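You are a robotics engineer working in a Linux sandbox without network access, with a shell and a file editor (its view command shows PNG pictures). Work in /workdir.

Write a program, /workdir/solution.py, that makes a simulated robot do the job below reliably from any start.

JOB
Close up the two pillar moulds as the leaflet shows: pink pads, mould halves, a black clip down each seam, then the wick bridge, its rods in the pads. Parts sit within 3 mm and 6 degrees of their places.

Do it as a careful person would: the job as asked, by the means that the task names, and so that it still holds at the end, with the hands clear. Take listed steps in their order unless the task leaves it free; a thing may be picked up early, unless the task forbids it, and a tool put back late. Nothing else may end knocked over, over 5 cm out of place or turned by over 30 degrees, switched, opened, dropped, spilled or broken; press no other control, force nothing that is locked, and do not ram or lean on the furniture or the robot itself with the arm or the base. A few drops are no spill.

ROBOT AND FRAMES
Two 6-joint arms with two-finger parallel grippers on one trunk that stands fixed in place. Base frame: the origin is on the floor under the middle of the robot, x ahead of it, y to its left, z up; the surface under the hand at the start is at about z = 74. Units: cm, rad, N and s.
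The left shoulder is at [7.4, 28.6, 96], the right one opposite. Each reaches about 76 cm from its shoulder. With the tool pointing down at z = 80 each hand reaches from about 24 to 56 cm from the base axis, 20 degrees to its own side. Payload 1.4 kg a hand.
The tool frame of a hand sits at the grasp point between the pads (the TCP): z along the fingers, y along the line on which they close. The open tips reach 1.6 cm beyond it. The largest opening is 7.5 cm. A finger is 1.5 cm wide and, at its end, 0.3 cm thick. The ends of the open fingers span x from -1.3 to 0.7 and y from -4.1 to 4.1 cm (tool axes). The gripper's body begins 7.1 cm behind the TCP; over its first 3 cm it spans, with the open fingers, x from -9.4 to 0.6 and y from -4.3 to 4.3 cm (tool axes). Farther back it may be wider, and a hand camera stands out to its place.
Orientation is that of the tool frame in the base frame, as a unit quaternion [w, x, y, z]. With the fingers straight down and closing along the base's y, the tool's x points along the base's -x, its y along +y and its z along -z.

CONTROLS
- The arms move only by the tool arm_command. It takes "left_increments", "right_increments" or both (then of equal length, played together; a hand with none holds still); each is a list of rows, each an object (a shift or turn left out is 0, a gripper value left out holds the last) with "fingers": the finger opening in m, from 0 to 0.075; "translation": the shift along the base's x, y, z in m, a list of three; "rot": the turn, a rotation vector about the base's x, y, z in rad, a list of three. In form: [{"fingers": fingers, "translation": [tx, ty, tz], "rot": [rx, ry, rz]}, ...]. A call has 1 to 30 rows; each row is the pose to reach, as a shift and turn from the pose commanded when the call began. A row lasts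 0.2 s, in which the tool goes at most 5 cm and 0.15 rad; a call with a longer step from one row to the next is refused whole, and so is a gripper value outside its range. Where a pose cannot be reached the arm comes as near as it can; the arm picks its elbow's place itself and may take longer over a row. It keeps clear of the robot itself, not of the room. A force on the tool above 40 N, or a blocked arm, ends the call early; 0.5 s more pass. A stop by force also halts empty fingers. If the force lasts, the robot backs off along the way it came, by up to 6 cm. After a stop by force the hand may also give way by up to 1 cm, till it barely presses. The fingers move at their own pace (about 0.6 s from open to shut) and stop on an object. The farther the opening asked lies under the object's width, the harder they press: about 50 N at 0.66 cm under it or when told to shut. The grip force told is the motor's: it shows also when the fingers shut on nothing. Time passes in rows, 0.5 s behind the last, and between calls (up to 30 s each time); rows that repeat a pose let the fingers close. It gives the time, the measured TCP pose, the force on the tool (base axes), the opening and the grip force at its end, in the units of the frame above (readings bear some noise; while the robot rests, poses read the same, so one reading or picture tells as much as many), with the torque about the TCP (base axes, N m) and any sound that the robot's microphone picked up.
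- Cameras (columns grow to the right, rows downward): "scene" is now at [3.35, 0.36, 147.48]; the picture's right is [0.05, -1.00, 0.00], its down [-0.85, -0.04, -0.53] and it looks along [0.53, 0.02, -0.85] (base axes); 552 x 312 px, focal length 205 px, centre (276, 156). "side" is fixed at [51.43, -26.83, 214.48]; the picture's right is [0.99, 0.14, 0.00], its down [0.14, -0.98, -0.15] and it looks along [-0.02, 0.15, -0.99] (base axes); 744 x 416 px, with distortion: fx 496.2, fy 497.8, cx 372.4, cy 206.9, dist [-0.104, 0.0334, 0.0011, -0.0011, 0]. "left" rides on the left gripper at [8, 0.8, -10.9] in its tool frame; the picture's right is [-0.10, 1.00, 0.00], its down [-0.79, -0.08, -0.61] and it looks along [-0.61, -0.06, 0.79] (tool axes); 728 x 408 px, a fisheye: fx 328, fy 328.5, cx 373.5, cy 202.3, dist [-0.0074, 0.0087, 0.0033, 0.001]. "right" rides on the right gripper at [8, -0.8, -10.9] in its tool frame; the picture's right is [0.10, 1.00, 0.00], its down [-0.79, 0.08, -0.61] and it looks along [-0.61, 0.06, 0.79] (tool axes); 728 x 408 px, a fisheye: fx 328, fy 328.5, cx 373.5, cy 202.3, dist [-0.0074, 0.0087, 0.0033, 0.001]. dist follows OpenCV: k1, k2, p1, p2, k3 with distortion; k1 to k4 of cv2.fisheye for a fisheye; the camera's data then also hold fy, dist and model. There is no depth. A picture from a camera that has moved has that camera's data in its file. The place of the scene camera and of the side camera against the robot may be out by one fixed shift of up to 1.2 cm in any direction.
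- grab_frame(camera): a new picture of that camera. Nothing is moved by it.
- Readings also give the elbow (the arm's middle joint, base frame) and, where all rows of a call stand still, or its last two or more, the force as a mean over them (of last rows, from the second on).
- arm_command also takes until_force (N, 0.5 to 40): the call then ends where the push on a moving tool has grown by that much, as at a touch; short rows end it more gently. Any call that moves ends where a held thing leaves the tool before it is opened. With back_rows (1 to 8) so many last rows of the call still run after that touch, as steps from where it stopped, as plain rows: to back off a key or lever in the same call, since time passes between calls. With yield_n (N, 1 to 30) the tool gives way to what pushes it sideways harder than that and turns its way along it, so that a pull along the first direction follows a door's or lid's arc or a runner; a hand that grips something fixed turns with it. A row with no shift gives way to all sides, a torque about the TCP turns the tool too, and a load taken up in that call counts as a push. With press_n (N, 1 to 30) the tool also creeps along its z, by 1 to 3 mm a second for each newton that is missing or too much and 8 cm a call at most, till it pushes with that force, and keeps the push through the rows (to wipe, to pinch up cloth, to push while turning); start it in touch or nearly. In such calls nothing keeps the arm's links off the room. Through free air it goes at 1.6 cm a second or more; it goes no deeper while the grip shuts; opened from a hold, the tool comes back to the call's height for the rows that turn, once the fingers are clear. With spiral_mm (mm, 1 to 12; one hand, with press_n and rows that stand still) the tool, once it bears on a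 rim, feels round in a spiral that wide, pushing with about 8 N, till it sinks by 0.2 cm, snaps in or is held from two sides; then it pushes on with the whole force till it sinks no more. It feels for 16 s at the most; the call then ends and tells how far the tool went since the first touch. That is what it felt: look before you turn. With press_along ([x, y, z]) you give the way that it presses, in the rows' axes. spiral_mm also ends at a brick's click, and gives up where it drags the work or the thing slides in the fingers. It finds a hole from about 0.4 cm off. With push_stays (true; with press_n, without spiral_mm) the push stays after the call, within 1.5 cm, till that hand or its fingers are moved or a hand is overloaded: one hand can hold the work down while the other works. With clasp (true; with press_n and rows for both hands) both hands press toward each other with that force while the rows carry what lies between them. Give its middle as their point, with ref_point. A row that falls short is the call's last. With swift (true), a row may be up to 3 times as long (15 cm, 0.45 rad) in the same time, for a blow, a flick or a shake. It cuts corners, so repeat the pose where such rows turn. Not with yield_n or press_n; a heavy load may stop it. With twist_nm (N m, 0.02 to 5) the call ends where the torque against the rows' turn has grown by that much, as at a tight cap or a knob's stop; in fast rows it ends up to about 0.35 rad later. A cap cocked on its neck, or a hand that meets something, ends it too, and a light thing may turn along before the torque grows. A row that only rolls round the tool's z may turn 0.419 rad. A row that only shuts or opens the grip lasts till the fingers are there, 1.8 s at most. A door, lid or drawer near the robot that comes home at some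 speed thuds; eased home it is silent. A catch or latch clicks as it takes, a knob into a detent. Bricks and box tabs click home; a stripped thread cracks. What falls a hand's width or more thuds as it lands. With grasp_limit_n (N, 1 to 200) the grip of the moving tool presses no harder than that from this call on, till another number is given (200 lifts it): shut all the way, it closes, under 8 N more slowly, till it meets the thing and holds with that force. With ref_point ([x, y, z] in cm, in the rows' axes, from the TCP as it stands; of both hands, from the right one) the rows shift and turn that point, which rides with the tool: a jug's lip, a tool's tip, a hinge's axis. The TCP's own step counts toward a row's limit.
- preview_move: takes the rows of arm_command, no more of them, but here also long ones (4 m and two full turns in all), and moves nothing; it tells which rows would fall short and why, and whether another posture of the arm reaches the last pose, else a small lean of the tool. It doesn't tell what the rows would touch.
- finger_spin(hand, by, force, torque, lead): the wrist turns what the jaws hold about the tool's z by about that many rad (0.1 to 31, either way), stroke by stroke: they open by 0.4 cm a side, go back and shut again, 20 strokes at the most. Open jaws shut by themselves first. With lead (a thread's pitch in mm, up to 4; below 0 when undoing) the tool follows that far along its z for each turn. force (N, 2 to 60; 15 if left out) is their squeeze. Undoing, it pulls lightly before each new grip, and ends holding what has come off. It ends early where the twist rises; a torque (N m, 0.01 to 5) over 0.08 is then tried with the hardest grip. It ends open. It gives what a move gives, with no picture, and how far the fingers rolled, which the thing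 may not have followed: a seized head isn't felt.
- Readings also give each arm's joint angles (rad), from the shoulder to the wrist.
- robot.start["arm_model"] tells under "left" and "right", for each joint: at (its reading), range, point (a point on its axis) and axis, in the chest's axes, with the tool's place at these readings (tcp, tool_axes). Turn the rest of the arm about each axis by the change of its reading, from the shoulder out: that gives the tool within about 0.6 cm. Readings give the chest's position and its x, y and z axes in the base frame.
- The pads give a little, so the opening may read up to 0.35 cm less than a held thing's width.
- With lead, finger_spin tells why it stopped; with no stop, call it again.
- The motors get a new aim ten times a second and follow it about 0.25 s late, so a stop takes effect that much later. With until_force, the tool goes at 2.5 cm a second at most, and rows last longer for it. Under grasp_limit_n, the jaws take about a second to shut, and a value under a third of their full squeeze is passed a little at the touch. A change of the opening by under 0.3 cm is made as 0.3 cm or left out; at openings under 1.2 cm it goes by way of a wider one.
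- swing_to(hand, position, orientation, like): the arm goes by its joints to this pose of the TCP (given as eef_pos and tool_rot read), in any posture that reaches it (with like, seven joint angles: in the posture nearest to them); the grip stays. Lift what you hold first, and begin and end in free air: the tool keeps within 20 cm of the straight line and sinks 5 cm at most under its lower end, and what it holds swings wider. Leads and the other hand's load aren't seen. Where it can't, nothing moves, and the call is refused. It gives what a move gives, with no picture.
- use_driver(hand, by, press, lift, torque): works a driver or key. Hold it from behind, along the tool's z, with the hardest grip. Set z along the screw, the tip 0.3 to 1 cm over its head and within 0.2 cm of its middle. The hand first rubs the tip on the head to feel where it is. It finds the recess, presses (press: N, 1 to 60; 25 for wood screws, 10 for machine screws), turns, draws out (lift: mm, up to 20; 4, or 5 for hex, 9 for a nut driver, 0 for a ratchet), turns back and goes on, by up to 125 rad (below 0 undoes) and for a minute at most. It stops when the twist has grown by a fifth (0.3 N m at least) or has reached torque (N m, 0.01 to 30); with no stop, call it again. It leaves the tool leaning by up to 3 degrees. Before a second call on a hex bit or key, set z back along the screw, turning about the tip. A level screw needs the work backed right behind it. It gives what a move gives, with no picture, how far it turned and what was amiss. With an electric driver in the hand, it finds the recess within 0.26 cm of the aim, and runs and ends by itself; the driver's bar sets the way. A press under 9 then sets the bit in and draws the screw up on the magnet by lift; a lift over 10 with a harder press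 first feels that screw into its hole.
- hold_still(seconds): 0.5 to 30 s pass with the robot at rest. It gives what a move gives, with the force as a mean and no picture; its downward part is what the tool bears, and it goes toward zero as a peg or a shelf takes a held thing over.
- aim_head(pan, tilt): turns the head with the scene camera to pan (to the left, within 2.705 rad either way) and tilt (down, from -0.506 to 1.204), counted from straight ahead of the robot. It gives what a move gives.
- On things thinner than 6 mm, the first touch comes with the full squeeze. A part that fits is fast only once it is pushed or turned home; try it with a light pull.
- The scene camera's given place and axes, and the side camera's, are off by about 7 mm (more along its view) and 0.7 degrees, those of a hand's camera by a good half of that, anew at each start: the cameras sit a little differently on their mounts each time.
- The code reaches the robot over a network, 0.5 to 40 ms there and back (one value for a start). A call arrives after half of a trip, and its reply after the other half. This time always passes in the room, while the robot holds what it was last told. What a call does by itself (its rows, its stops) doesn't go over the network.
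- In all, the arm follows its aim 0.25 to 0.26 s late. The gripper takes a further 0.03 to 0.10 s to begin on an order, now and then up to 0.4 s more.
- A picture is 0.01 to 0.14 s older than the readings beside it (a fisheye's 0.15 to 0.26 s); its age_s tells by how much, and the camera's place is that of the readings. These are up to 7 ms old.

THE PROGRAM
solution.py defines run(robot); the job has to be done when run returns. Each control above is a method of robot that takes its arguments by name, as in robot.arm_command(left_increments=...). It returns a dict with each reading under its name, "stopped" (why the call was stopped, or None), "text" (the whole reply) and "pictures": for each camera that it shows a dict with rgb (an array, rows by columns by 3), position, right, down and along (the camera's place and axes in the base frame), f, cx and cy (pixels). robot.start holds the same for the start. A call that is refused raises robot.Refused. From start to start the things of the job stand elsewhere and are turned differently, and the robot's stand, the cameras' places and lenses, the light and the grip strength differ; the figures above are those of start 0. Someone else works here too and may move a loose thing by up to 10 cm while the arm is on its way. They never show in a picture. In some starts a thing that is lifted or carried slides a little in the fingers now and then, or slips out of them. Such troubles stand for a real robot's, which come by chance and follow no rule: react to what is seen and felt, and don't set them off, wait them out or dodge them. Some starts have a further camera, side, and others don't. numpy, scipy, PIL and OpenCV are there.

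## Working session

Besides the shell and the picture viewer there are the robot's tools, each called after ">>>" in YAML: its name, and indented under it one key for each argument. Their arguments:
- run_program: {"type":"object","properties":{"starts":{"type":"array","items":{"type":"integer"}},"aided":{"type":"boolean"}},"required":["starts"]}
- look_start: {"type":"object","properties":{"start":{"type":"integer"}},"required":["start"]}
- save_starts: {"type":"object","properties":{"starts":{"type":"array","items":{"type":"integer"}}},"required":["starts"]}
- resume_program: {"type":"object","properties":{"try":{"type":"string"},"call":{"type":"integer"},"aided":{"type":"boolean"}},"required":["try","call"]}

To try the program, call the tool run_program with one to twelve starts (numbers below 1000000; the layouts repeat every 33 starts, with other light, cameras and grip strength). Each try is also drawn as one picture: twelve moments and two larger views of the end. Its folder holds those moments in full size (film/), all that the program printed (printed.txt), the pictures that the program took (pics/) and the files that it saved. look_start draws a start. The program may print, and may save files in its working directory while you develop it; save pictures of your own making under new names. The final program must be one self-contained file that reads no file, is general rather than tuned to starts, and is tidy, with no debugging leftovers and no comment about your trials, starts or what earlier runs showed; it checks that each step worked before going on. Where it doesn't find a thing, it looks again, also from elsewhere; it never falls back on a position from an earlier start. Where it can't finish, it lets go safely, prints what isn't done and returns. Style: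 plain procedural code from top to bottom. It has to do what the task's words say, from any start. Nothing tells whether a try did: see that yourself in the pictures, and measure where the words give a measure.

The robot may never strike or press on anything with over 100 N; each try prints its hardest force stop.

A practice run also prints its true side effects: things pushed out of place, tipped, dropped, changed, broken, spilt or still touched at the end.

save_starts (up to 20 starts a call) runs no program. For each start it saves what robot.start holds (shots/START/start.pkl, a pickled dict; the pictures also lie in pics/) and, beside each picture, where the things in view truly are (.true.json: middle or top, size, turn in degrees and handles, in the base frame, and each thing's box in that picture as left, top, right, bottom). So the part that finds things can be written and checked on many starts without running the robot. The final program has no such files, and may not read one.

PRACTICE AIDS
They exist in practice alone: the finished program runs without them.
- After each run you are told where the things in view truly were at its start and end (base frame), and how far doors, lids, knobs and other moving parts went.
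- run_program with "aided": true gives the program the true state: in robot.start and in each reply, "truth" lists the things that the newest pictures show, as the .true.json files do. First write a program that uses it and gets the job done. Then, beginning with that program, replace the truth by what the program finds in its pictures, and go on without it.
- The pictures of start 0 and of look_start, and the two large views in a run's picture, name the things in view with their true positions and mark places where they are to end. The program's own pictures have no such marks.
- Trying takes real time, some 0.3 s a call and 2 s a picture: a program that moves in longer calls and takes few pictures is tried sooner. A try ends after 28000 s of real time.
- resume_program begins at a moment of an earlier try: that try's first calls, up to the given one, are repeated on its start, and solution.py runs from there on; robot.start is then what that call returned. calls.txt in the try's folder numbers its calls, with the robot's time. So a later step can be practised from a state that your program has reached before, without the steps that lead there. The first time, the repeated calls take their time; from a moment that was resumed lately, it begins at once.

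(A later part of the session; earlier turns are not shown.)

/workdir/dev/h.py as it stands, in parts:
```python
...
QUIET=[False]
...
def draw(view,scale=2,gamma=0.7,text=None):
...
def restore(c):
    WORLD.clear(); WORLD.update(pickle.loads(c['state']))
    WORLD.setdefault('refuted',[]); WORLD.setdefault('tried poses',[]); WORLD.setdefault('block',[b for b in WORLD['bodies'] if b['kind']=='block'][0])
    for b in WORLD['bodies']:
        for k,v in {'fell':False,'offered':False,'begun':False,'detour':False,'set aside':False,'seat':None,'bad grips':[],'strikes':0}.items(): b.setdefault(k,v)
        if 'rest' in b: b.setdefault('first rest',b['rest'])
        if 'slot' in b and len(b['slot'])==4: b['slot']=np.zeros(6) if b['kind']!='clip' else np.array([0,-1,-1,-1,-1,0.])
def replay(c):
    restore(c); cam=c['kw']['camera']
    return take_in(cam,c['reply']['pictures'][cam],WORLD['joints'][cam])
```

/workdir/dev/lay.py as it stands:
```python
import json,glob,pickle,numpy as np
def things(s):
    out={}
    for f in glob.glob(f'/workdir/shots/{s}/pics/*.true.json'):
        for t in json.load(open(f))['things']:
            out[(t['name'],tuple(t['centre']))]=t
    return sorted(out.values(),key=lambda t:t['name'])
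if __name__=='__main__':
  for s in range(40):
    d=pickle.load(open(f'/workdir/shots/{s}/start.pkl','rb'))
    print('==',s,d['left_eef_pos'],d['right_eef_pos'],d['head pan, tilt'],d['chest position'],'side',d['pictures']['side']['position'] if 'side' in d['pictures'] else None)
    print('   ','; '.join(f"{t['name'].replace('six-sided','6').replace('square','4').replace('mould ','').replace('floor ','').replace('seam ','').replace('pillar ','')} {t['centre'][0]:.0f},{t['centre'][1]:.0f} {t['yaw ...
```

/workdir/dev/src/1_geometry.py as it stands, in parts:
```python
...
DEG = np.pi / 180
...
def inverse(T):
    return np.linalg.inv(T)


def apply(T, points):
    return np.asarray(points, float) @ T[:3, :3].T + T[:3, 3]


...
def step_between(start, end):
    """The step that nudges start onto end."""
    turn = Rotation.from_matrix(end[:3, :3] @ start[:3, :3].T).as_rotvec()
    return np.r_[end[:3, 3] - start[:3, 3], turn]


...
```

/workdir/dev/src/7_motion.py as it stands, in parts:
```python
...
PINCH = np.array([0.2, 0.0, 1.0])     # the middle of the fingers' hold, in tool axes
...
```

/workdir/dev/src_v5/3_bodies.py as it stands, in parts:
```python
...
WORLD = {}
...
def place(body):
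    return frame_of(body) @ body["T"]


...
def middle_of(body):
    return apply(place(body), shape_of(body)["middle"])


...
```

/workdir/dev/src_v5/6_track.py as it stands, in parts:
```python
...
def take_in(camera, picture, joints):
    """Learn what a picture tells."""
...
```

```bash
cd /workdir/dev; cat mock.py; cat ed.py; cat build.py
```

```text
"""kinematic mock with perfect sight: mock.py [-v] layouts"""
exec(open('/workdir/dev/h.py').read())
VERB='-v' in sys.argv; LOG=[]
def TRACE(*a):
    if VERB and a[0] not in('  miss','closed','pressed'): print(*a)
    if a[0]=='plan' and (a[2]!='held' or a[5]): LOG.append(f"{a[1].split()[-1][0]+a[1][-1]}{a[3][0].upper()}{a[5]}"+('*' if a[7]>=1 else '')+(f'({a[9]:.0f})' if a[9]>5 else '')+('>' if a[-1] is not None else ''))
    if a[0]=='set aside': LOG.append('ASIDE')
    if a[0]=='SETBACK': LOG.append(f'!!{a[1]}')
START=pickle.load(open('/workdir/shots/0/start.pkl','rb'))
GC=surface_points(gripper_shape(2)['quads'],2.)
class Robot:
    class Refused(Exception): pass
    def __init__(s,L):
        s.T={h:pose(START[h+'_eef_pos'],Rotation.from_quat(np.roll(START[h+'_tool_rot'],-1)).as_rotvec()) for h in SIDE}
        s.w={h:7.5 for h in SIDE}; s.start={**START,**s.reply()}; s.L=L; s.t=0; s.warn={}; s.n=0
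    def reply(s):
        r={'stopped':None,'head pan, tilt':[0,1]}
        for h in SIDE: r.update({h+'_eef_pos':s.stop(h,s.T[h])[:3,3],h+'_tool_rot':np.roll(Rotation.from_matrix(s.T[h][:3,:3]).as_quat(),1),h+'_gripper_width':s.w[h],h+'_wrist_force':[0,0,0],h+'_joint angles':np.zeros(7)})
        return r
    def stop(s,h,T):
        th=held_by(h) if WORLD.get('robot') is s else None
        if not th: return T
        P=T@th['T']; floor=74.
        if th['kind']=='bridge': floor=74.6
        for k,seat in SEATS.values():
            q=place(WORLD['base'])@seat
            if k==th['kind'] and np.linalg.norm(q[:2,3]-P[:2,3])<1: floor=q[2,3]
        return raised(T,max(0,floor-P[2,3])) if P[2,2]>.9 else T
    def aim_head(s,**k): return s.reply()
    def bad(s,k,v):
        k=f'{k}@{len(LOG)}'; s.warn[k]=min(s.warn.get(k,9),round(float(v),2))
    def arm_command(s,**k):
        (key,rows),=k.items(); h=key.split('_')[0]; T0=s.T[h]; prev=T0; Ts=[]
        assert len(rows)<=30
        for r in rows:
            T=nudged(T0,np.r_[np.array(r['translation'])*100,r['rot']]); d,a=apart(prev,T); prev=T; Ts.append(s.stop(h,T))
            assert d<5 and a<.15,(d,a)
            if 'fingers' in r:
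                assert 0<=r['fingers']<=.075
                b=min((b for b in solids() if family(b['kind']) in STRAIGHT_LIFT),key=lambda b:np.linalg.norm(apply(place(b),CLOUDS[b['kind']])-apply(T,PINCH),axis=1).min())
                s.w[h]=r['fingers']*100 or grip_width(b['kind'],inverse(place(b))@T)
        Ts=np.array(Ts); s.T[h]=prev; s.t+=.2*len(rows)+.7; s.n+=1
        room=solve_arm(h,Ts)[1].min()
        if room<-.027: s.bad('reach',room)
        th=held_by(h)
        for b in solids():
            if b['kind'] in CLOUDS and b is not th:
                P=apply(place(b),CLOUDS[b['kind']]); g=gripper_gaps(Ts,P,s.w[h]).min() if s.w[h]>0 else 1
                if g<-.3:
                    s.bad('hit '+b['kind'],g)
                    if VERB:
                        import traceback; G=gripper_gaps(Ts,P,s.w[h]); T=Ts[G.argmin()]; p=P[np.argmin([gripper_gaps(T[None],q[None],s.w[h])[0] for q in P])]
                        print('HIT',b['kind'],[f.name for f in traceback.extract_stack()[4:-2]],G.round(1),'tool',apply(inverse(T),p),'w',s.w[h],'at',p)
                if th and len(rows)>12 and apart(T0,prev)[0]>7:
                    from scipy.spatial import cKDTree
                    g=cKDTree(P).query(np.concatenate([apply(T@th['T'],CLOUDS[th['kind']]) for T in Ts[3:]]))[0].min()
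                    if g<.6: s.bad('load '+b['kind'],g)
        low=min(lowest_point(h,T) for T in Ts)-TABLE
        o=[x for x in SIDE if x!=h][0]; g=gripper_gaps(Ts,apply(s.T[o],GC),s.w[h]).min()
        if g<2: s.bad('hands',g)
        if low<-.45: s.bad('table',low)
        return s.reply()
def look(camera):
    R=WORLD['robot']
    for k,T in R.L:
        b=next((b for b in things('lost') if b['kind'].endswith(k)),None)
        if b: set_loose(b,T,np.eye(6)); b['kind']=k
    R.L=[]
    for b in WORLD['bodies']: b.update(seen=50,agrees=1.)
def chart_table(view):
    c=pickle.load(open('/workdir/dev/charts.pkl','rb')) if glob.glob('/workdir/dev/charts.pkl') else {}
    if S in c: WORLD['free table'],WORLD['clutter']=c[S]; return
    if 'free table' in WORLD: return
    hull=cv2.convexHull(np.array([place(b)[:2,3] for b in things('loose')],np.float32)); WORLD['clutter']=np.zeros((0,3))
    WORLD['free table']=np.array([[x,y,74.] for x in range(23,70,3) for y in range(-50,50,3) if cv2.pointPolygonTest(hull,(x,y),True)>-1])
def follow_slide(*a): pass
import io,contextlib
if __name__=='__main__':
  for S in ([int(a) for a in sys.argv[1:] if a[0]!='-'] or range(33)):
    R=Robot(layout(S)); LOG.clear(); t=time.time(); out=io.StringIO()
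    with contextlib.redirect_stdout(sys.stdout if VERB else out): run(R)
    print(S,' '.join(LOG[:24]),out.getvalue().split('\n')[-2:][0][:8],R.warn or '',f'{R.t:.0f}s cpu{time.time()-t:.0f}',flush=True)
import glob
def sub(old,new,count=1):
    hits=[f for f in sorted(glob.glob('/workdir/dev/src/*.py')) if old in open(f).read()]
    n=sum(open(f).read().count(old) for f in hits)
    assert n==count or (count==0 and n),(n,old)
    for f in hits:
        s=open(f).read(); open(f,'w').write(s.replace(old,new))
def func(name,new):
    """replace a whole top-level function (new='' deletes it)"""
    import re
    for f in sorted(glob.glob('/workdir/dev/src/*.py')):
        s=open(f).read(); m=re.search(r'^def %s\(.*?(?=^\S|\Z)'%name,s,re.M|re.S)
        if m:
            new=new.strip('\n'); open(f,'w').write((s[:m.start()]+(new+'\n\n\n' if new else '')+s[m.end():]).rstrip('\n')+'\n'); return
    raise KeyError(name)
"""build.py [final] | [resume RUN PIC script]  -> /workdir/solution.py"""
import sys,glob,re,pickle,base64,zlib
src=''.join(open(f).read().rstrip('\n')+'\n\n\n' for f in sorted(glob.glob('/workdir/dev/src/*.py'))).rstrip('\n')+'\n'
def calls(run):
    f=open(glob.glob(f'/workdir/runs/{run}/calls.pkl')[0],'rb')
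    while True:
        try: yield pickle.load(f)
        except Exception: return
if sys.argv[1:2]==['final']:
    src=re.sub(r'^ *TRACE\(.*\n','',src,flags=re.M)
else:
    src+=open('/workdir/dev/tail.py').read()
    if sys.argv[1:2]==['resume']:
        pics=[c for c in calls(sys.argv[2]) if c['state']]; c=pics[int(sys.argv[3])]
        src+='RESUME=%r\n'%base64.b64encode(zlib.compress(c['state']))+open(sys.argv[4]).read()
        print('resume at call',c['n']-1)
compile(src,'s','exec'); open('/workdir/solution.py','w').write(src); print(src.count('\n'),'lines')
```

```bash
cd /workdir/dev; cat t_br.py; cat h.py; ls -la /tmp/br.pkl; sed -n '/^def fine_fit/,/^def grade/p' src/4_vision.py; sed -n '/^def grade/,$p' src/4_vision.py
```

```text
exec(open('/workdir/dev/h.py').read())
import os
QUIET[0]=True
out=[]
for run in sorted(os.listdir('/workdir/runs')):
    if run[:3] not in sys.argv[1:]: continue
    P=pics(run); rows=[]
    for i,c in enumerate(P[:-1]):
        if i<100: continue
        restore(c); b=WORLD['bodies'][-1]
        if b['state']=='held' and c['kw']['camera']!='scene':
            t=[x for x in c['reply']['truth'] if x['name']=='wick bridge']
            if t: rows.append((i,t[0]['tilt'],inverse(b['first rest']))); out.append((run,i,c))
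    if rows:
        g=rows[0][2]; p=apply(g,PINCH); s=np.sign(g[0,0])
        print(run,'along',round(p[0]*s),'tilt',round(np.degrees(np.arcsin(-g[0,2]*s))),'n',len(rows),rows[0][0],''.join(str(min(9,r[1])) for r in rows)[:40])
pickle.dump(out,open('/tmp/br.pkl','wb'))
# dev harness: loads the program's source and gives truth + drawing helpers
import glob,pickle,json,sys,time
sys.path.insert(0,'/workdir/dev')
QUIET=[False]
def TRACE(*a):
    if not QUIET[0]: print(*a)
def SNAP(*a,**k): pass
for f in sorted(glob.glob('/workdir/dev/src/*.py')): exec(compile(open(f).read(),f,'exec'))
import lay
from mont import mont
np.set_printoptions(suppress=True,linewidth=200,precision=2)
NAMES={'pillar mould base':'base','six-sided floor pad':'pad6','square floor pad':'pad4','six-sided mould half':'half6','square mould half':'half4','seam clip':'clip','wick bridge':'bridge','rod block':'block'}
def truth_poses(ts):
    out=[]
    for t in ts:
        k=NAMES.get(t['name'])
        if k:
            T=pose(t['centre'],Z*t['yaw']*DEG)@pose(-SHAPES[k]['middle'])
            if t['tilt']<3: T[2,3]=t['foot_top_z'][0]
            out.append((k,T))
    return out
@functools.lru_cache(None)
def layout(s):
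    ts=lay.things(s%33)
    out=truth_poses(ts)
    if not any(k=='block' for k,_ in out): out.append(('block',on_support('block',[T for k,T in out if k=='bridge'][0])))
    return out
PERIOD={'pad6':60,'pad4':90,'unread clip':90,'block':180,'loaded block':180,'bridge':180}
def yaw_of(T): return np.degrees(np.arctan2(T[1,0],T[0,0]))
def error_to(body,tr):
    k={'unread clip':'clip','loaded block':'block'}.get(body['kind'],body['kind']); P=place(body)
    T=min((T for kk,T in tr if kk==k),key=lambda T:np.linalg.norm(T[:3,3]-P[:3,3])); p=PERIOD.get(body['kind'],360)
    return P[:3,3]-T[:3,3],(yaw_of(P)-yaw_of(T)+p/2)%p-p/2
def draw(view,scale=2,gamma=0.7,text=None):
    im=(255*(view['picture']['rgb'][:,:,::-1]/255.)**gamma).astype(np.uint8)
    im=cv2.resize(im,None,fx=scale,fy=scale,interpolation=cv2.INTER_CUBIC)
    m=visible_marks(view,[b for b in solids()])
    if len(m['owner']):
        px=project(view,mark_points(m)); off,found=find_edges(view,m,px,2.5)
        for p,o,f,ol in zip(px,off,found,m['outline']):
            c=((0,255,0) if ol else (255,255,0)) if f and abs(o)<1 else (0,255,255) if f else (0,0,255) if ol else (255,0,255)
            cv2.circle(im,tuple(np.round(((p+.5)*scale-.5)*16).astype(int)),12,c,-1,cv2.LINE_AA,4)
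    if view['picture'].get('model')=='fisheye': im=im[::-1,::-1].copy()
    if text: cv2.putText(im,text,(4,16),0,0.55,(0,255,255),1,cv2.LINE_AA)
    return im
def classmap(view):
    cols=np.array([(180,180,0),(0,128,255),(180,80,255),(60,160,200),(255,255,255)],float)
    im=np.clip(np.stack(view['colours'],-1)@cols,0,255).astype(np.uint8)
    return im[::-1,::-1].copy() if view['picture'].get('model')=='fisheye' else im
def calls(run):
    f=open(sorted(glob.glob(f'/workdir/runs/{run}/calls.pkl')+glob.glob(f'/workdir/runs/{run}_*/calls.pkl'))[0],'rb'); out=[]
    while True:
        try: out.append(pickle.load(f))
        except Exception: return out
def runname(r): return r.replace(':','_start')
def pics(run): return [c for c in calls(runname(run)) if c['state']]
def restore(c):
    WORLD.clear(); WORLD.update(pickle.loads(c['state']))
    WORLD.setdefault('refuted',[]); WORLD.setdefault('tried poses',[]); WORLD.setdefault('block',[b for b in WORLD['bodies'] if b['kind']=='block'][0])
    for b in WORLD['bodies']:
        for k,v in {'fell':False,'offered':False,'begun':False,'detour':False,'set aside':False,'seat':None,'bad grips':[],'strikes':0}.items(): b.setdefault(k,v)
        if 'rest' in b: b.setdefault('first rest',b['rest'])
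        if 'slot' in b and len(b['slot'])==4: b['slot']=np.zeros(6) if b['kind']!='clip' else np.array([0,-1,-1,-1,-1,0.])
def replay(c):
    restore(c); cam=c['kw']['camera']
    return take_in(cam,c['reply']['pictures'][cam],WORLD['joints'][cam])
-rw-r--r-- 1 agent agent 359017976 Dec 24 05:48 /tmp/br.pkl
def fine_fit(view, marks, bodies, expected, cov, reaches):
    """Move the bodies till the marks lie on the picture's edges. Returns their new covariance."""
    if not len(marks["owner"]):
        return cov
    prior = np.linalg.inv(cov)
    share = np.minimum(1, 2 / np.bincount(marks["edge"])[marks["edge"]])
    for most in reaches:
        pixels, motion = pixel_motion(view, marks, bodies)
        slope = (motion * marks["across"][:, :, None]).sum(1)
        reach = np.clip(3 * np.sqrt(((slope @ cov) * slope).sum(1)), 2, most)
        offset, found = find_edges(view, marks, pixels, reach)
        pull = prior @ np.concatenate([step_between(body["T"], T) for body, T in zip(bodies, expected)])
        noise, left = np.maximum(marks["noise"], reach / 7), offset
        for tolerance in (0.7, 0.4, 0.3):
            weight = found * share / noise ** 2 / (1 + (left / (tolerance * reach)) ** 2) ** 2
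            information = prior + slope.T @ (slope * weight[:, None])
            step = np.linalg.solve(information, pull + slope.T @ (weight * offset))
            left = offset - slope @ step
        for body, own in zip(bodies, step.reshape(-1, 6)):
            body["T"] = nudged(body["T"], own)
    cov = np.linalg.inv(information)
    return (cov + cov.T) / 2


def grade(view, marks, bodies):
def grade(view, marks, bodies):
    """Note for each body how many outline marks are in view and what share of its marks lie on edges."""
    good = np.zeros(len(marks["owner"]))
    if len(good):
        offset, found = find_edges(view, marks, project(view, mark_points(marks)), 2.5)
        good = found * np.exp(-0.5 * (offset / (0.6 + marks["noise"])) ** 2)
    for body in bodies:
        own = marks["owner"] == body["number"]
        outline, creases = good[own & marks["outline"]], good[own & ~marks["outline"]]
        body["seen"], body["creases"] = len(outline), creases.sum() / (len(creases) + 5)
        body["agrees"] = max((outline.sum() + share * creases.sum()) / max(len(outline) + share * len(creases), 1)
                             for share in (0, 0.5))
```

```bash
cd /workdir/dev; cat > t_br2.py <<'E'
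exec(open('/workdir/dev/h.py').read())
QUIET[0]=True
D=pickle.load(open('/tmp/br.pkl','rb')); runs={}
for run,i,c in D: runs.setdefault(run,[]).append((i,c))
for k,(run,L) in enumerate(runs.items()):
    if k%2!=int(sys.argv[1]): continue
    L=L[1:][::max(1,len(L)//6)][:6]; rows=[]
    for i,c in L:
        t=[x for x in c['reply']['truth'] if x['name']=='wick bridge'][0]; r=[t['tilt']]
        for sd in (1.3,6):
            restore(c); b=WORLD['bodies'][-1]
            lever=b['rest'][:3,3]-PINCH; v=np.r_[np.cross(Y,lever),Y]*np.sqrt(sd**2-1.3**2)*DEG
            b['play']=b['play']+np.outer(v,v); cam=c['kw']['camera']
            take_in(cam,c['reply']['pictures'][cam],WORLD['joints'][cam]); r.append(np.degrees(np.arcsin(place(b)[2,0])))
        rows.append(r)
    g=inverse(b['first rest']); p=apply(g,PINCH); s=np.sign(g[0,0]); rows=np.array(rows)
    print(run,round(p[0]*s),round(np.degrees(np.arcsin(-g[0,2]*s))),rows[:,0].astype(int),rows[:,1].round(1),rows[:,2].round(1),flush=True)
E
export OMP_NUM_THREADS=1; python t_br2.py 0 > /tmp/a0 & python t_br2.py 1 > /tmp/a1; wait; cat /tmp/a0 /tmp/a1 | sort
```

```text
012_start1 9 20 [3 1 1 1 2 1] [ 1.4  0.1 -0.1 -0.1  0.6 -0.3] [ 1.5  0.2 -0.1 -0.3  0.6 -0.3]
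012_start10 6 16 [7 6 3 0 6 0] [-3.1  3.4 -2.1  0.1  1.6  0.2] [-3.1  3.4 -2.1  0.1  0.9  0.5]
012_start11 0 4 [5 4 0 1 0 1] [-4.1 -3.2  0.1  0.   0.  -0.4] [-3.8 -5.3 -1.1 -0.3 -1.1 -2.1]
012_start13 0 -8 [7 5 1 0 0 0] [-1.1 -0.2 -0.1  0.1 -0.   0.3] [-0.5  0.3  0.4  0.7  0.7  1. ]
012_start14 0 4 [1 0 1 0 0 0] [-1.   0.   0.5  0.1 -0.   0. ] [-0.7  0.4  1.4  1.6  0.8  0.9]
012_start16 6 28 [3 1 1 1 0 1] [ 2.1 -0.1  0.1  0.   0.  -0.4] [ 2.1 -0.1  0.1  0.   0.  -0.4]
012_start17 0 35 [5] [-5.2] [-5.2]
012_start18 0 -1 [4 1 1 1 1 0] [ 2.9 -0.1 -0.1  0.1 -0.2 -0. ] [ 2.8  0.2  0.1  0.2 -0.1  0.1]
012_start25 9 60 [1 1 1 1 1 1] [ 1.3  0.3  0.3  0.5  0.  -0.4] [1.3 0.2 0.2 0.5 0.7 0.3]
012_start4 0 -8 [7 5 1 1 1 1] [ 2.3  1.5  0.1 -0.4 -0.2  0.3] [ 0.5 -0.6 -1.8 -2.5 -2.3 -1.7]
013_start1 9 52 [8 6 4 4 4 4] [ 2.6  0.4 -0.8 -0.9 -0.9 -0.5] [ 5.   2.9  1.5  1.3 -0.9 -0.6]
013_start12 0 4 [3 2 2 1 1 1] [ 2.8  0.1  0.1  0.3  0.1 -0.3] [4.6 1.5 1.5 1.8 1.6 1.1]
013_start17 6 11 [8 4 0 1 1 0] [ 5.2  2.8  0.6 -0.5  0.1  0. ] [ 5.4  3.   0.7 -0.4  0.3  0.2]
013_start20 6 12 [3 1 1 1 1 1] [2.7 0.  0.1 0.  0.3 0.5] [3.  0.3 0.3 0.2 0.6 0.8]
013_start21 0 12 [4 4 1 0 0 0] [ 1.6  2.7  0.3  0.1  0.  -0. ] [ 1.6  2.7  0.4  0.   0.  -0. ]
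013_start22 0 4 [1 0 1 1 1 1] [-0.   0.9 -0.1  0.   0.   0.1] [-0.1  1.1 -0.2 -0.   0.2 -0. ]
013_start23 0 -1 [9 7 2 1 0 1] [-5.5 -4.4 -1.1 -0.3  0.1  0.1] [-5.2 -3.9 -0.3  0.4  1.4  0. ]
013_start24 0 4 [2 0 0 0 0 0] [ 1.1 -0.2  0.1 -0.  -0.3 -0.1] [ 1.3  0.   0.4  0.3 -0.1  0.2]
013_start26 0 4 [3 5 5 4 5 4] [ 1.2  0.3  0.4  0.5 -0.1  0.6] [1.3 0.7 0.7 0.8 0.1 0.8]
013_start28 0 12 [1 1 1 1 1 0] [ 1.  -0.8  0.2 -0.   0.2 -0.8] [ 0.9 -0.9  0.1 -0.1  0.1  0. ]
013_start30 0 8 [5 3 1 0 0 1] [ 4.8  3.4 -0.7 -0.  -0.   0.3] [ 4.9  3.5  0.9 -0.4  0.8  1.7]Traceback (most recent call last):
  File "/workdir/dev/t_br2.py", line 17, in <module>
    print(run,round(p[0]*s),round(np.degrees(np.arcsin(-g[0,2]*s))),rows[:,0].astype(int),rows[:,1].round(1),rows[:,2].round(1),flush=True)
                                                                    ~~~~^^^^^
IndexError: too many indices for array: array is 1-dimensional, but 2 were indexed
```

```bash
cd /workdir/dev; cat > /tmp/t.py <<'E'
exec(open('/workdir/dev/h.py').read())
QUIET[0]=True
D=pickle.load(open('/tmp/br.pkl','rb'))
for R in ('013_start26','013_start1'):
  L=[(i,c) for r,i,c in D if r==R]
  for i,c in L[:6]+L[6::12][:5]:
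    t=[x for x in c['reply']['truth'] if x['name']=='wick bridge'][0]
    replay(c); b=WORLD['bodies'][-1]
    print(R,i,t['tilt'],round(t['foot_top_z'][1]-t['foot_top_z'][0],1),(middle_of(b)-t['centre']).round(1),b['seen'],round(b['agrees'],2),(step_between(b['first rest'],b['T'])*np.repeat([10,1/DEG],3)).round(1))
E
python /tmp/t.py; cat rp.py
```

```text
013_start26 154 2 10.6 [0.  0.4 0.1] 68 0.95 [-0.6  0.  -0.   0.  -0.3  0.2]
013_start26 155 3 10.7 [-0.1  0.4  0.1] 77 0.89 [-0.6 -0.2  0.1  0.2 -0.3  0.2]
013_start26 156 1 10.5 [ 0.1  0.5 -0.4] 93 0.78 [ 0.3  5.8  5.5 -3.8  0.   0.6]
013_start26 157 4 11.4 [ 0.2  0.2 -0.4] 91 0.8 [-4.8  6.1  5.2 -3.9 -2.9  0.1]
013_start26 158 5 11.6 [ 0.2  0.1 -0.5] 88 0.85 [-4.9  6.3  5.  -4.1 -2.9  0. ]
013_start26 159 6 11.7 [ 0.1  0.5 -0.6] 93 0.83 [ 0.4  6.7  5.4 -4.4  0.   0.7]
013_start26 160 5 10.4 [ 0.2  0.3 -0.5] 92 0.89 [ 0.2  6.7  5.5 -4.4 -0.1  0.7]
013_start26 172 4 10.6 [ 0.1  0.1 -0.5] 90 0.9 [-4.7  6.4  5.  -4.1 -2.8  0.2]
013_start26 184 4 11.5 [ 0.2  0.2 -0.5] 88 0.88 [-4.5  6.6  5.  -4.3 -2.7  0.3]
013_start26 196 4 11.3 [ 0.2  0.2 -0.5] 92 0.89 [-4.7  6.4  5.  -4.1 -2.8  0.3]
013_start26 208 4 11.3 [ 0.2  0.2 -0.4] 91 0.88 [-4.5  6.5  5.1 -4.2 -2.7  0.3]
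013_start1 233 2 10.9 [ 1.  -0.4 -0.1] 12 0.89 [ 0.2  0.5  0.1 -0.2  0.2  0. ]
013_start1 234 8 13.6 [ 0.  -0.3  1.1] 16 0.69 [ 3.3 -0.  -1.5  0.   1.9 -0. ]
013_start1 235 4 12.0 [ 0.  -0.2  1. ] 17 0.65 [ 3.2 -0.  -1.4  0.   1.9  0. ]
013_start1 236 4 12.0 [ 0.1 -0.3  0.9] 16 0.74 [ 3.3  0.  -1.4 -0.   2.  -0. ]
013_start1 237 4 12.0 [ 0.  -0.3  1. ] 174 0.6 [ 0.5 -0.1 -0.2  0.   0.2  0.6]
013_start1 238 4 12.0 [ 0.1 -0.3  0.8] 172 0.56 [ 2.1  0.2 -0.2 -0.   0.9  0.3]
013_start1 239 4 12.0 [ 0.1 -0.3  0.8] 165 0.56 [ 1.8 -0.2 -0.2  0.1  0.8  0.5]
013_start1 251 5 12.4 [-0.  -0.1  1. ] 16 0.62 [ 3.1 -0.2 -1.4  0.1  1.8 -0.2]
013_start1 263 5 12.5 [ 0.  -0.1  1. ] 17 0.67 [ 2.8 -0.  -1.2  0.   1.7 -0. ]
013_start1 275 5 12.6 [-0.2 -0.1  1. ] 17 0.76 [ 2.4 -1.  -0.8  0.4  1.6 -0.4]
013_start1 287 4 11.9 [-0.2 -0.1  0.9] 16 0.69 [ 2.2 -0.4 -0.6  0.1  1.5 -0.1]
exec(open('/workdir/dev/h.py').read())
import argparse
a=argparse.ArgumentParser(); a.add_argument('run'); a.add_argument('i',type=int,nargs='+'); a.add_argument('-c',type=int,default=2); a.add_argument('-s',type=float,default=1.2); a.add_argument('--crop',type=int,nargs=4); a.add_argument('-r',action='store_true'); a.add_argument('-v',action='store_true'); a.add_argument('-g',type=float,default=0.7); a.add_argument('-z',action='store_true')
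a=a.parse_args(); P=pics(a.run); ims=[]; QUIET[0]=not a.v
if a.z: a.crop=[215,130,495,408]
for i in a.i:
    view=replay(P[i]); im=draw(view,a.s,a.g)
    if a.v: print(i,' '.join(f"{b['kind']}{b['number']}:{b['seen']}/{b['agrees']:.2f}/{b['creases']:.2f}" for b in solids() if b['seen']))
    if a.r:
        im=cv2.resize((255*(view['picture']['rgb'][:,:,::-1]/255.)**a.g).astype(np.uint8),None,fx=a.s,fy=a.s,interpolation=cv2.INTER_CUBIC)
        if P[i]['kw']['camera']!='scene': im=im[::-1,::-1]
    if a.crop: c=[int(v*a.s) for v in a.crop]; im=im[c[1]:c[3],c[0]:c[2]]
    im=im.copy(); cv2.putText(im,str(i),(4,16),0,0.55,(0,255,255),1,cv2.LINE_AA); ims.append(im)
mont(ims,'/workdir/v/a.png',a.c,1,False)
```

```bash
cd /workdir/dev; python rp.py 013:26 155 158 -s 1.1; cp ../v/a.png ../v/b.png; python rp.py 013:1 235 238 -s 1.1; python - <<'E'
import cv2,numpy as np
a,b=cv2.imread('/workdir/v/b.png'),cv2.imread('/workdir/v/a.png'); cv2.imwrite('/workdir/v/a.png',np.vstack([a,b]))
E
```

```text
(no output)
```

View /workdir/v/a.png

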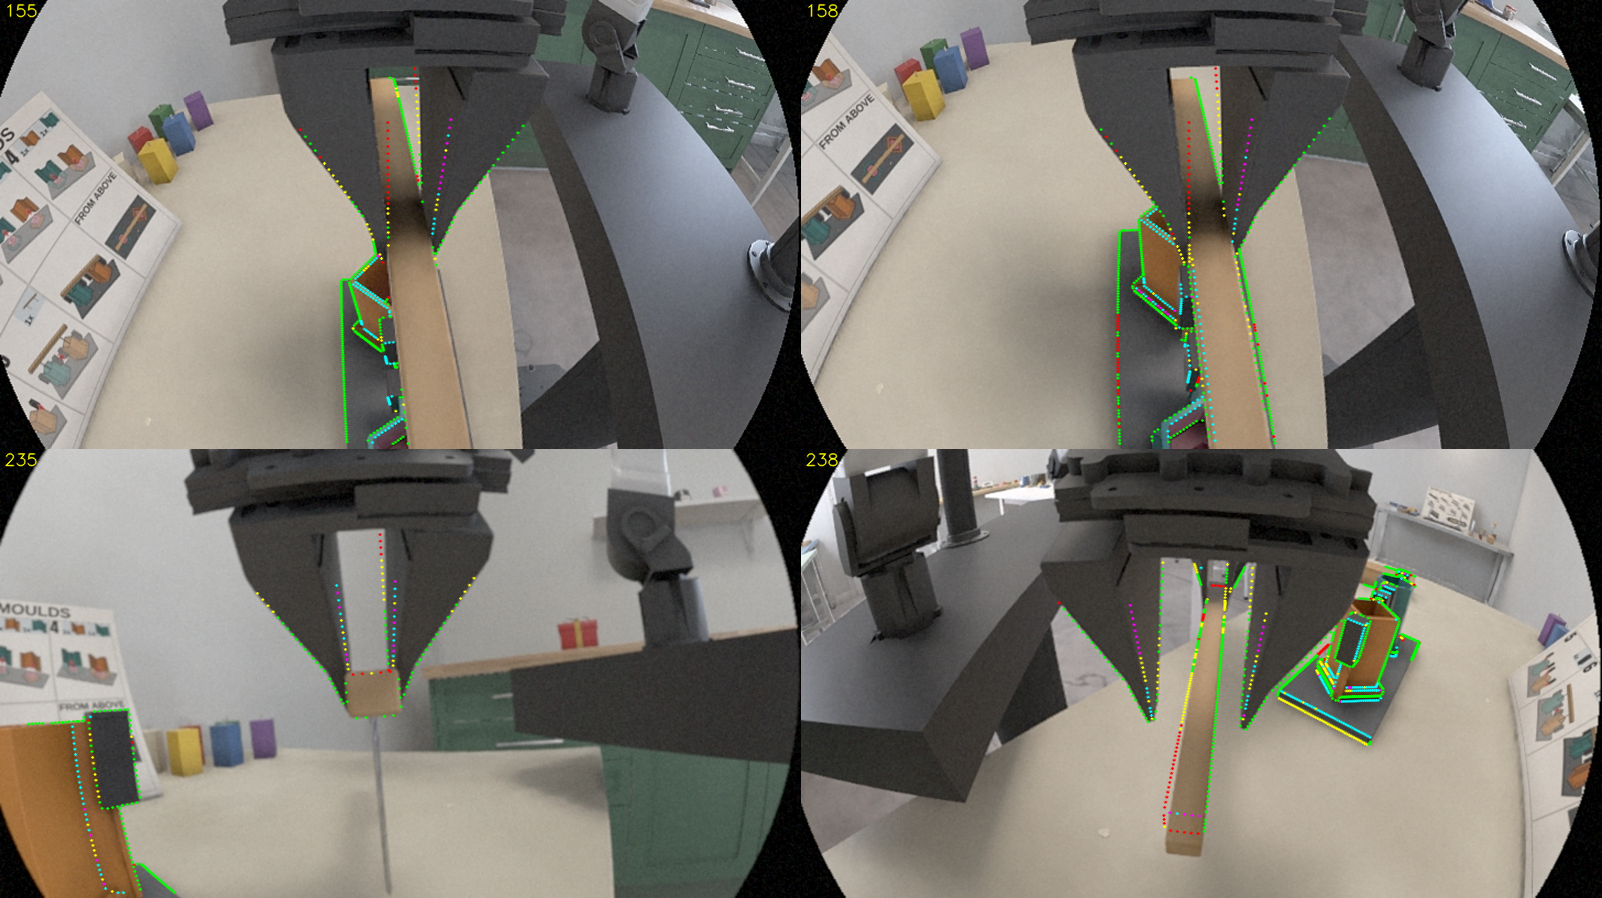

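```bash
cd /workdir/dev; cat > /tmp/t.py <<'E'
exec(open('/workdir/dev/h.py').read())
D=pickle.load(open('/tmp/br.pkl','rb'))
c=[c for r,i,c in D if r=='013_start26' and i==156][0]
v=replay(c); a=draw(v,2.5)
follow_slide=lambda *a:None
v=replay(c); b=draw(v,2.5); B=WORLD['bodies'][-1]; print(B['seen'],B['agrees'],B['creases'])
raw=cv2.resize(v['picture']['rgb'][::-1,::-1,::-1],None,fx=2.5,fy=2.5,interpolation=cv2.INTER_CUBIC)
cv2.imwrite('/workdir/v/a.png',np.hstack([x[130:,700:1200] for x in (raw,b,a)]))
E
python /tmp/t.py; sed -n '/^def visible_marks/,/^def pixel_motion/p' src/4_vision.py
```

```text
slid bridge 0.76 0.86 93 [ 0.3  5.8  5.5 -3.8  0.   0.6]
86 0.7851066751181397 0.0
def visible_marks(view, bodies):
    """The edge marks of these bodies that the picture should show, with the colours on either side."""
    to_camera, focal, parts = inverse(camera_of(view)), view["picture"]["f"], [np.zeros((0, 11))]
    for body in bodies:
        T, marks = to_camera @ place(body), shape_of(body)["marks"]
        marks = marks[::int(np.ceil(4.5 / pixels_per_cm(view, middle_of(body))))]
        parts.append(np.c_[marks[:, :3], apply(T, marks[:, :3]), marks[:, 3:6] @ T[:3, :3].T,
                           marks[:, 6] + 1000 * body["number"], np.full(len(marks), body["number"])])
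    rows = np.concatenate(parts)
    rows = rows[in_picture(view, lens(view, rows[:, 3:6]))
                & (np.linalg.norm(np.cross(unit(rows[:, 3:6]), rows[:, 6:9]), axis=1) > 0.25)]
    points, along = rows[:, 3:6], rows[:, 6:9]
    rays, distance, pixels = unit(points), np.linalg.norm(points, axis=1), lens(view, points)
    sideways = unit(np.cross(rays, along)) / focal
    beside = np.concatenate([unit(rays + sideways * offset) for offset in (-2.2, -0.3, 0.3, 2.2)])
    depth, colour, normal = cast(view, beside)
    depth, colour, normal = depth.reshape(4, -1), colour.reshape(4, -1), normal.reshape(4, -1, 3)
    outline = colour[1] != colour[2]
    alone = (abs(normal[0] - normal[1]).sum(1) < 0.1) & (abs(normal[3] - normal[2]).sum(1) < 0.1)
    crease = alone & ((normal[1] * normal[2]).sum(1) < 0.9)
    usable = ((abs(np.minimum(depth[1], depth[2]) - distance) < 0.2 + distance / focal) & (outline | crease)
              & (colour[0] == colour[1]) & (colour[3] == colour[2]) & (colour != UNMODELLED).all(0))
    across = unit((lens(view, points + along * 0.01) - pixels)[:, ::-1] * [1, -1])
    across *= np.sign((across * (lens(view, rays + sideways) - pixels)).sum(1))[:, None]
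    return pick_rows({"local": rows[:, :3], "edge": rows[:, 9].astype(int), "owner": rows[:, 10].astype(int),
                      "across": across, "before": colour[1], "after": colour[2], "outline": outline,
                      "noise": np.hypot(np.where(alone & outline, 0.3, 0.5), 0.015 * focal / distance)}, usable)


def mark_points(marks):
    points = np.zeros_like(marks["local"])
    for number in set(marks["owner"]):
        own = marks["owner"] == number
        points[own] = apply(place(WORLD["bodies"][number]), marks["local"][own])
    return points


def pixel_motion(view, marks, bodies):
```

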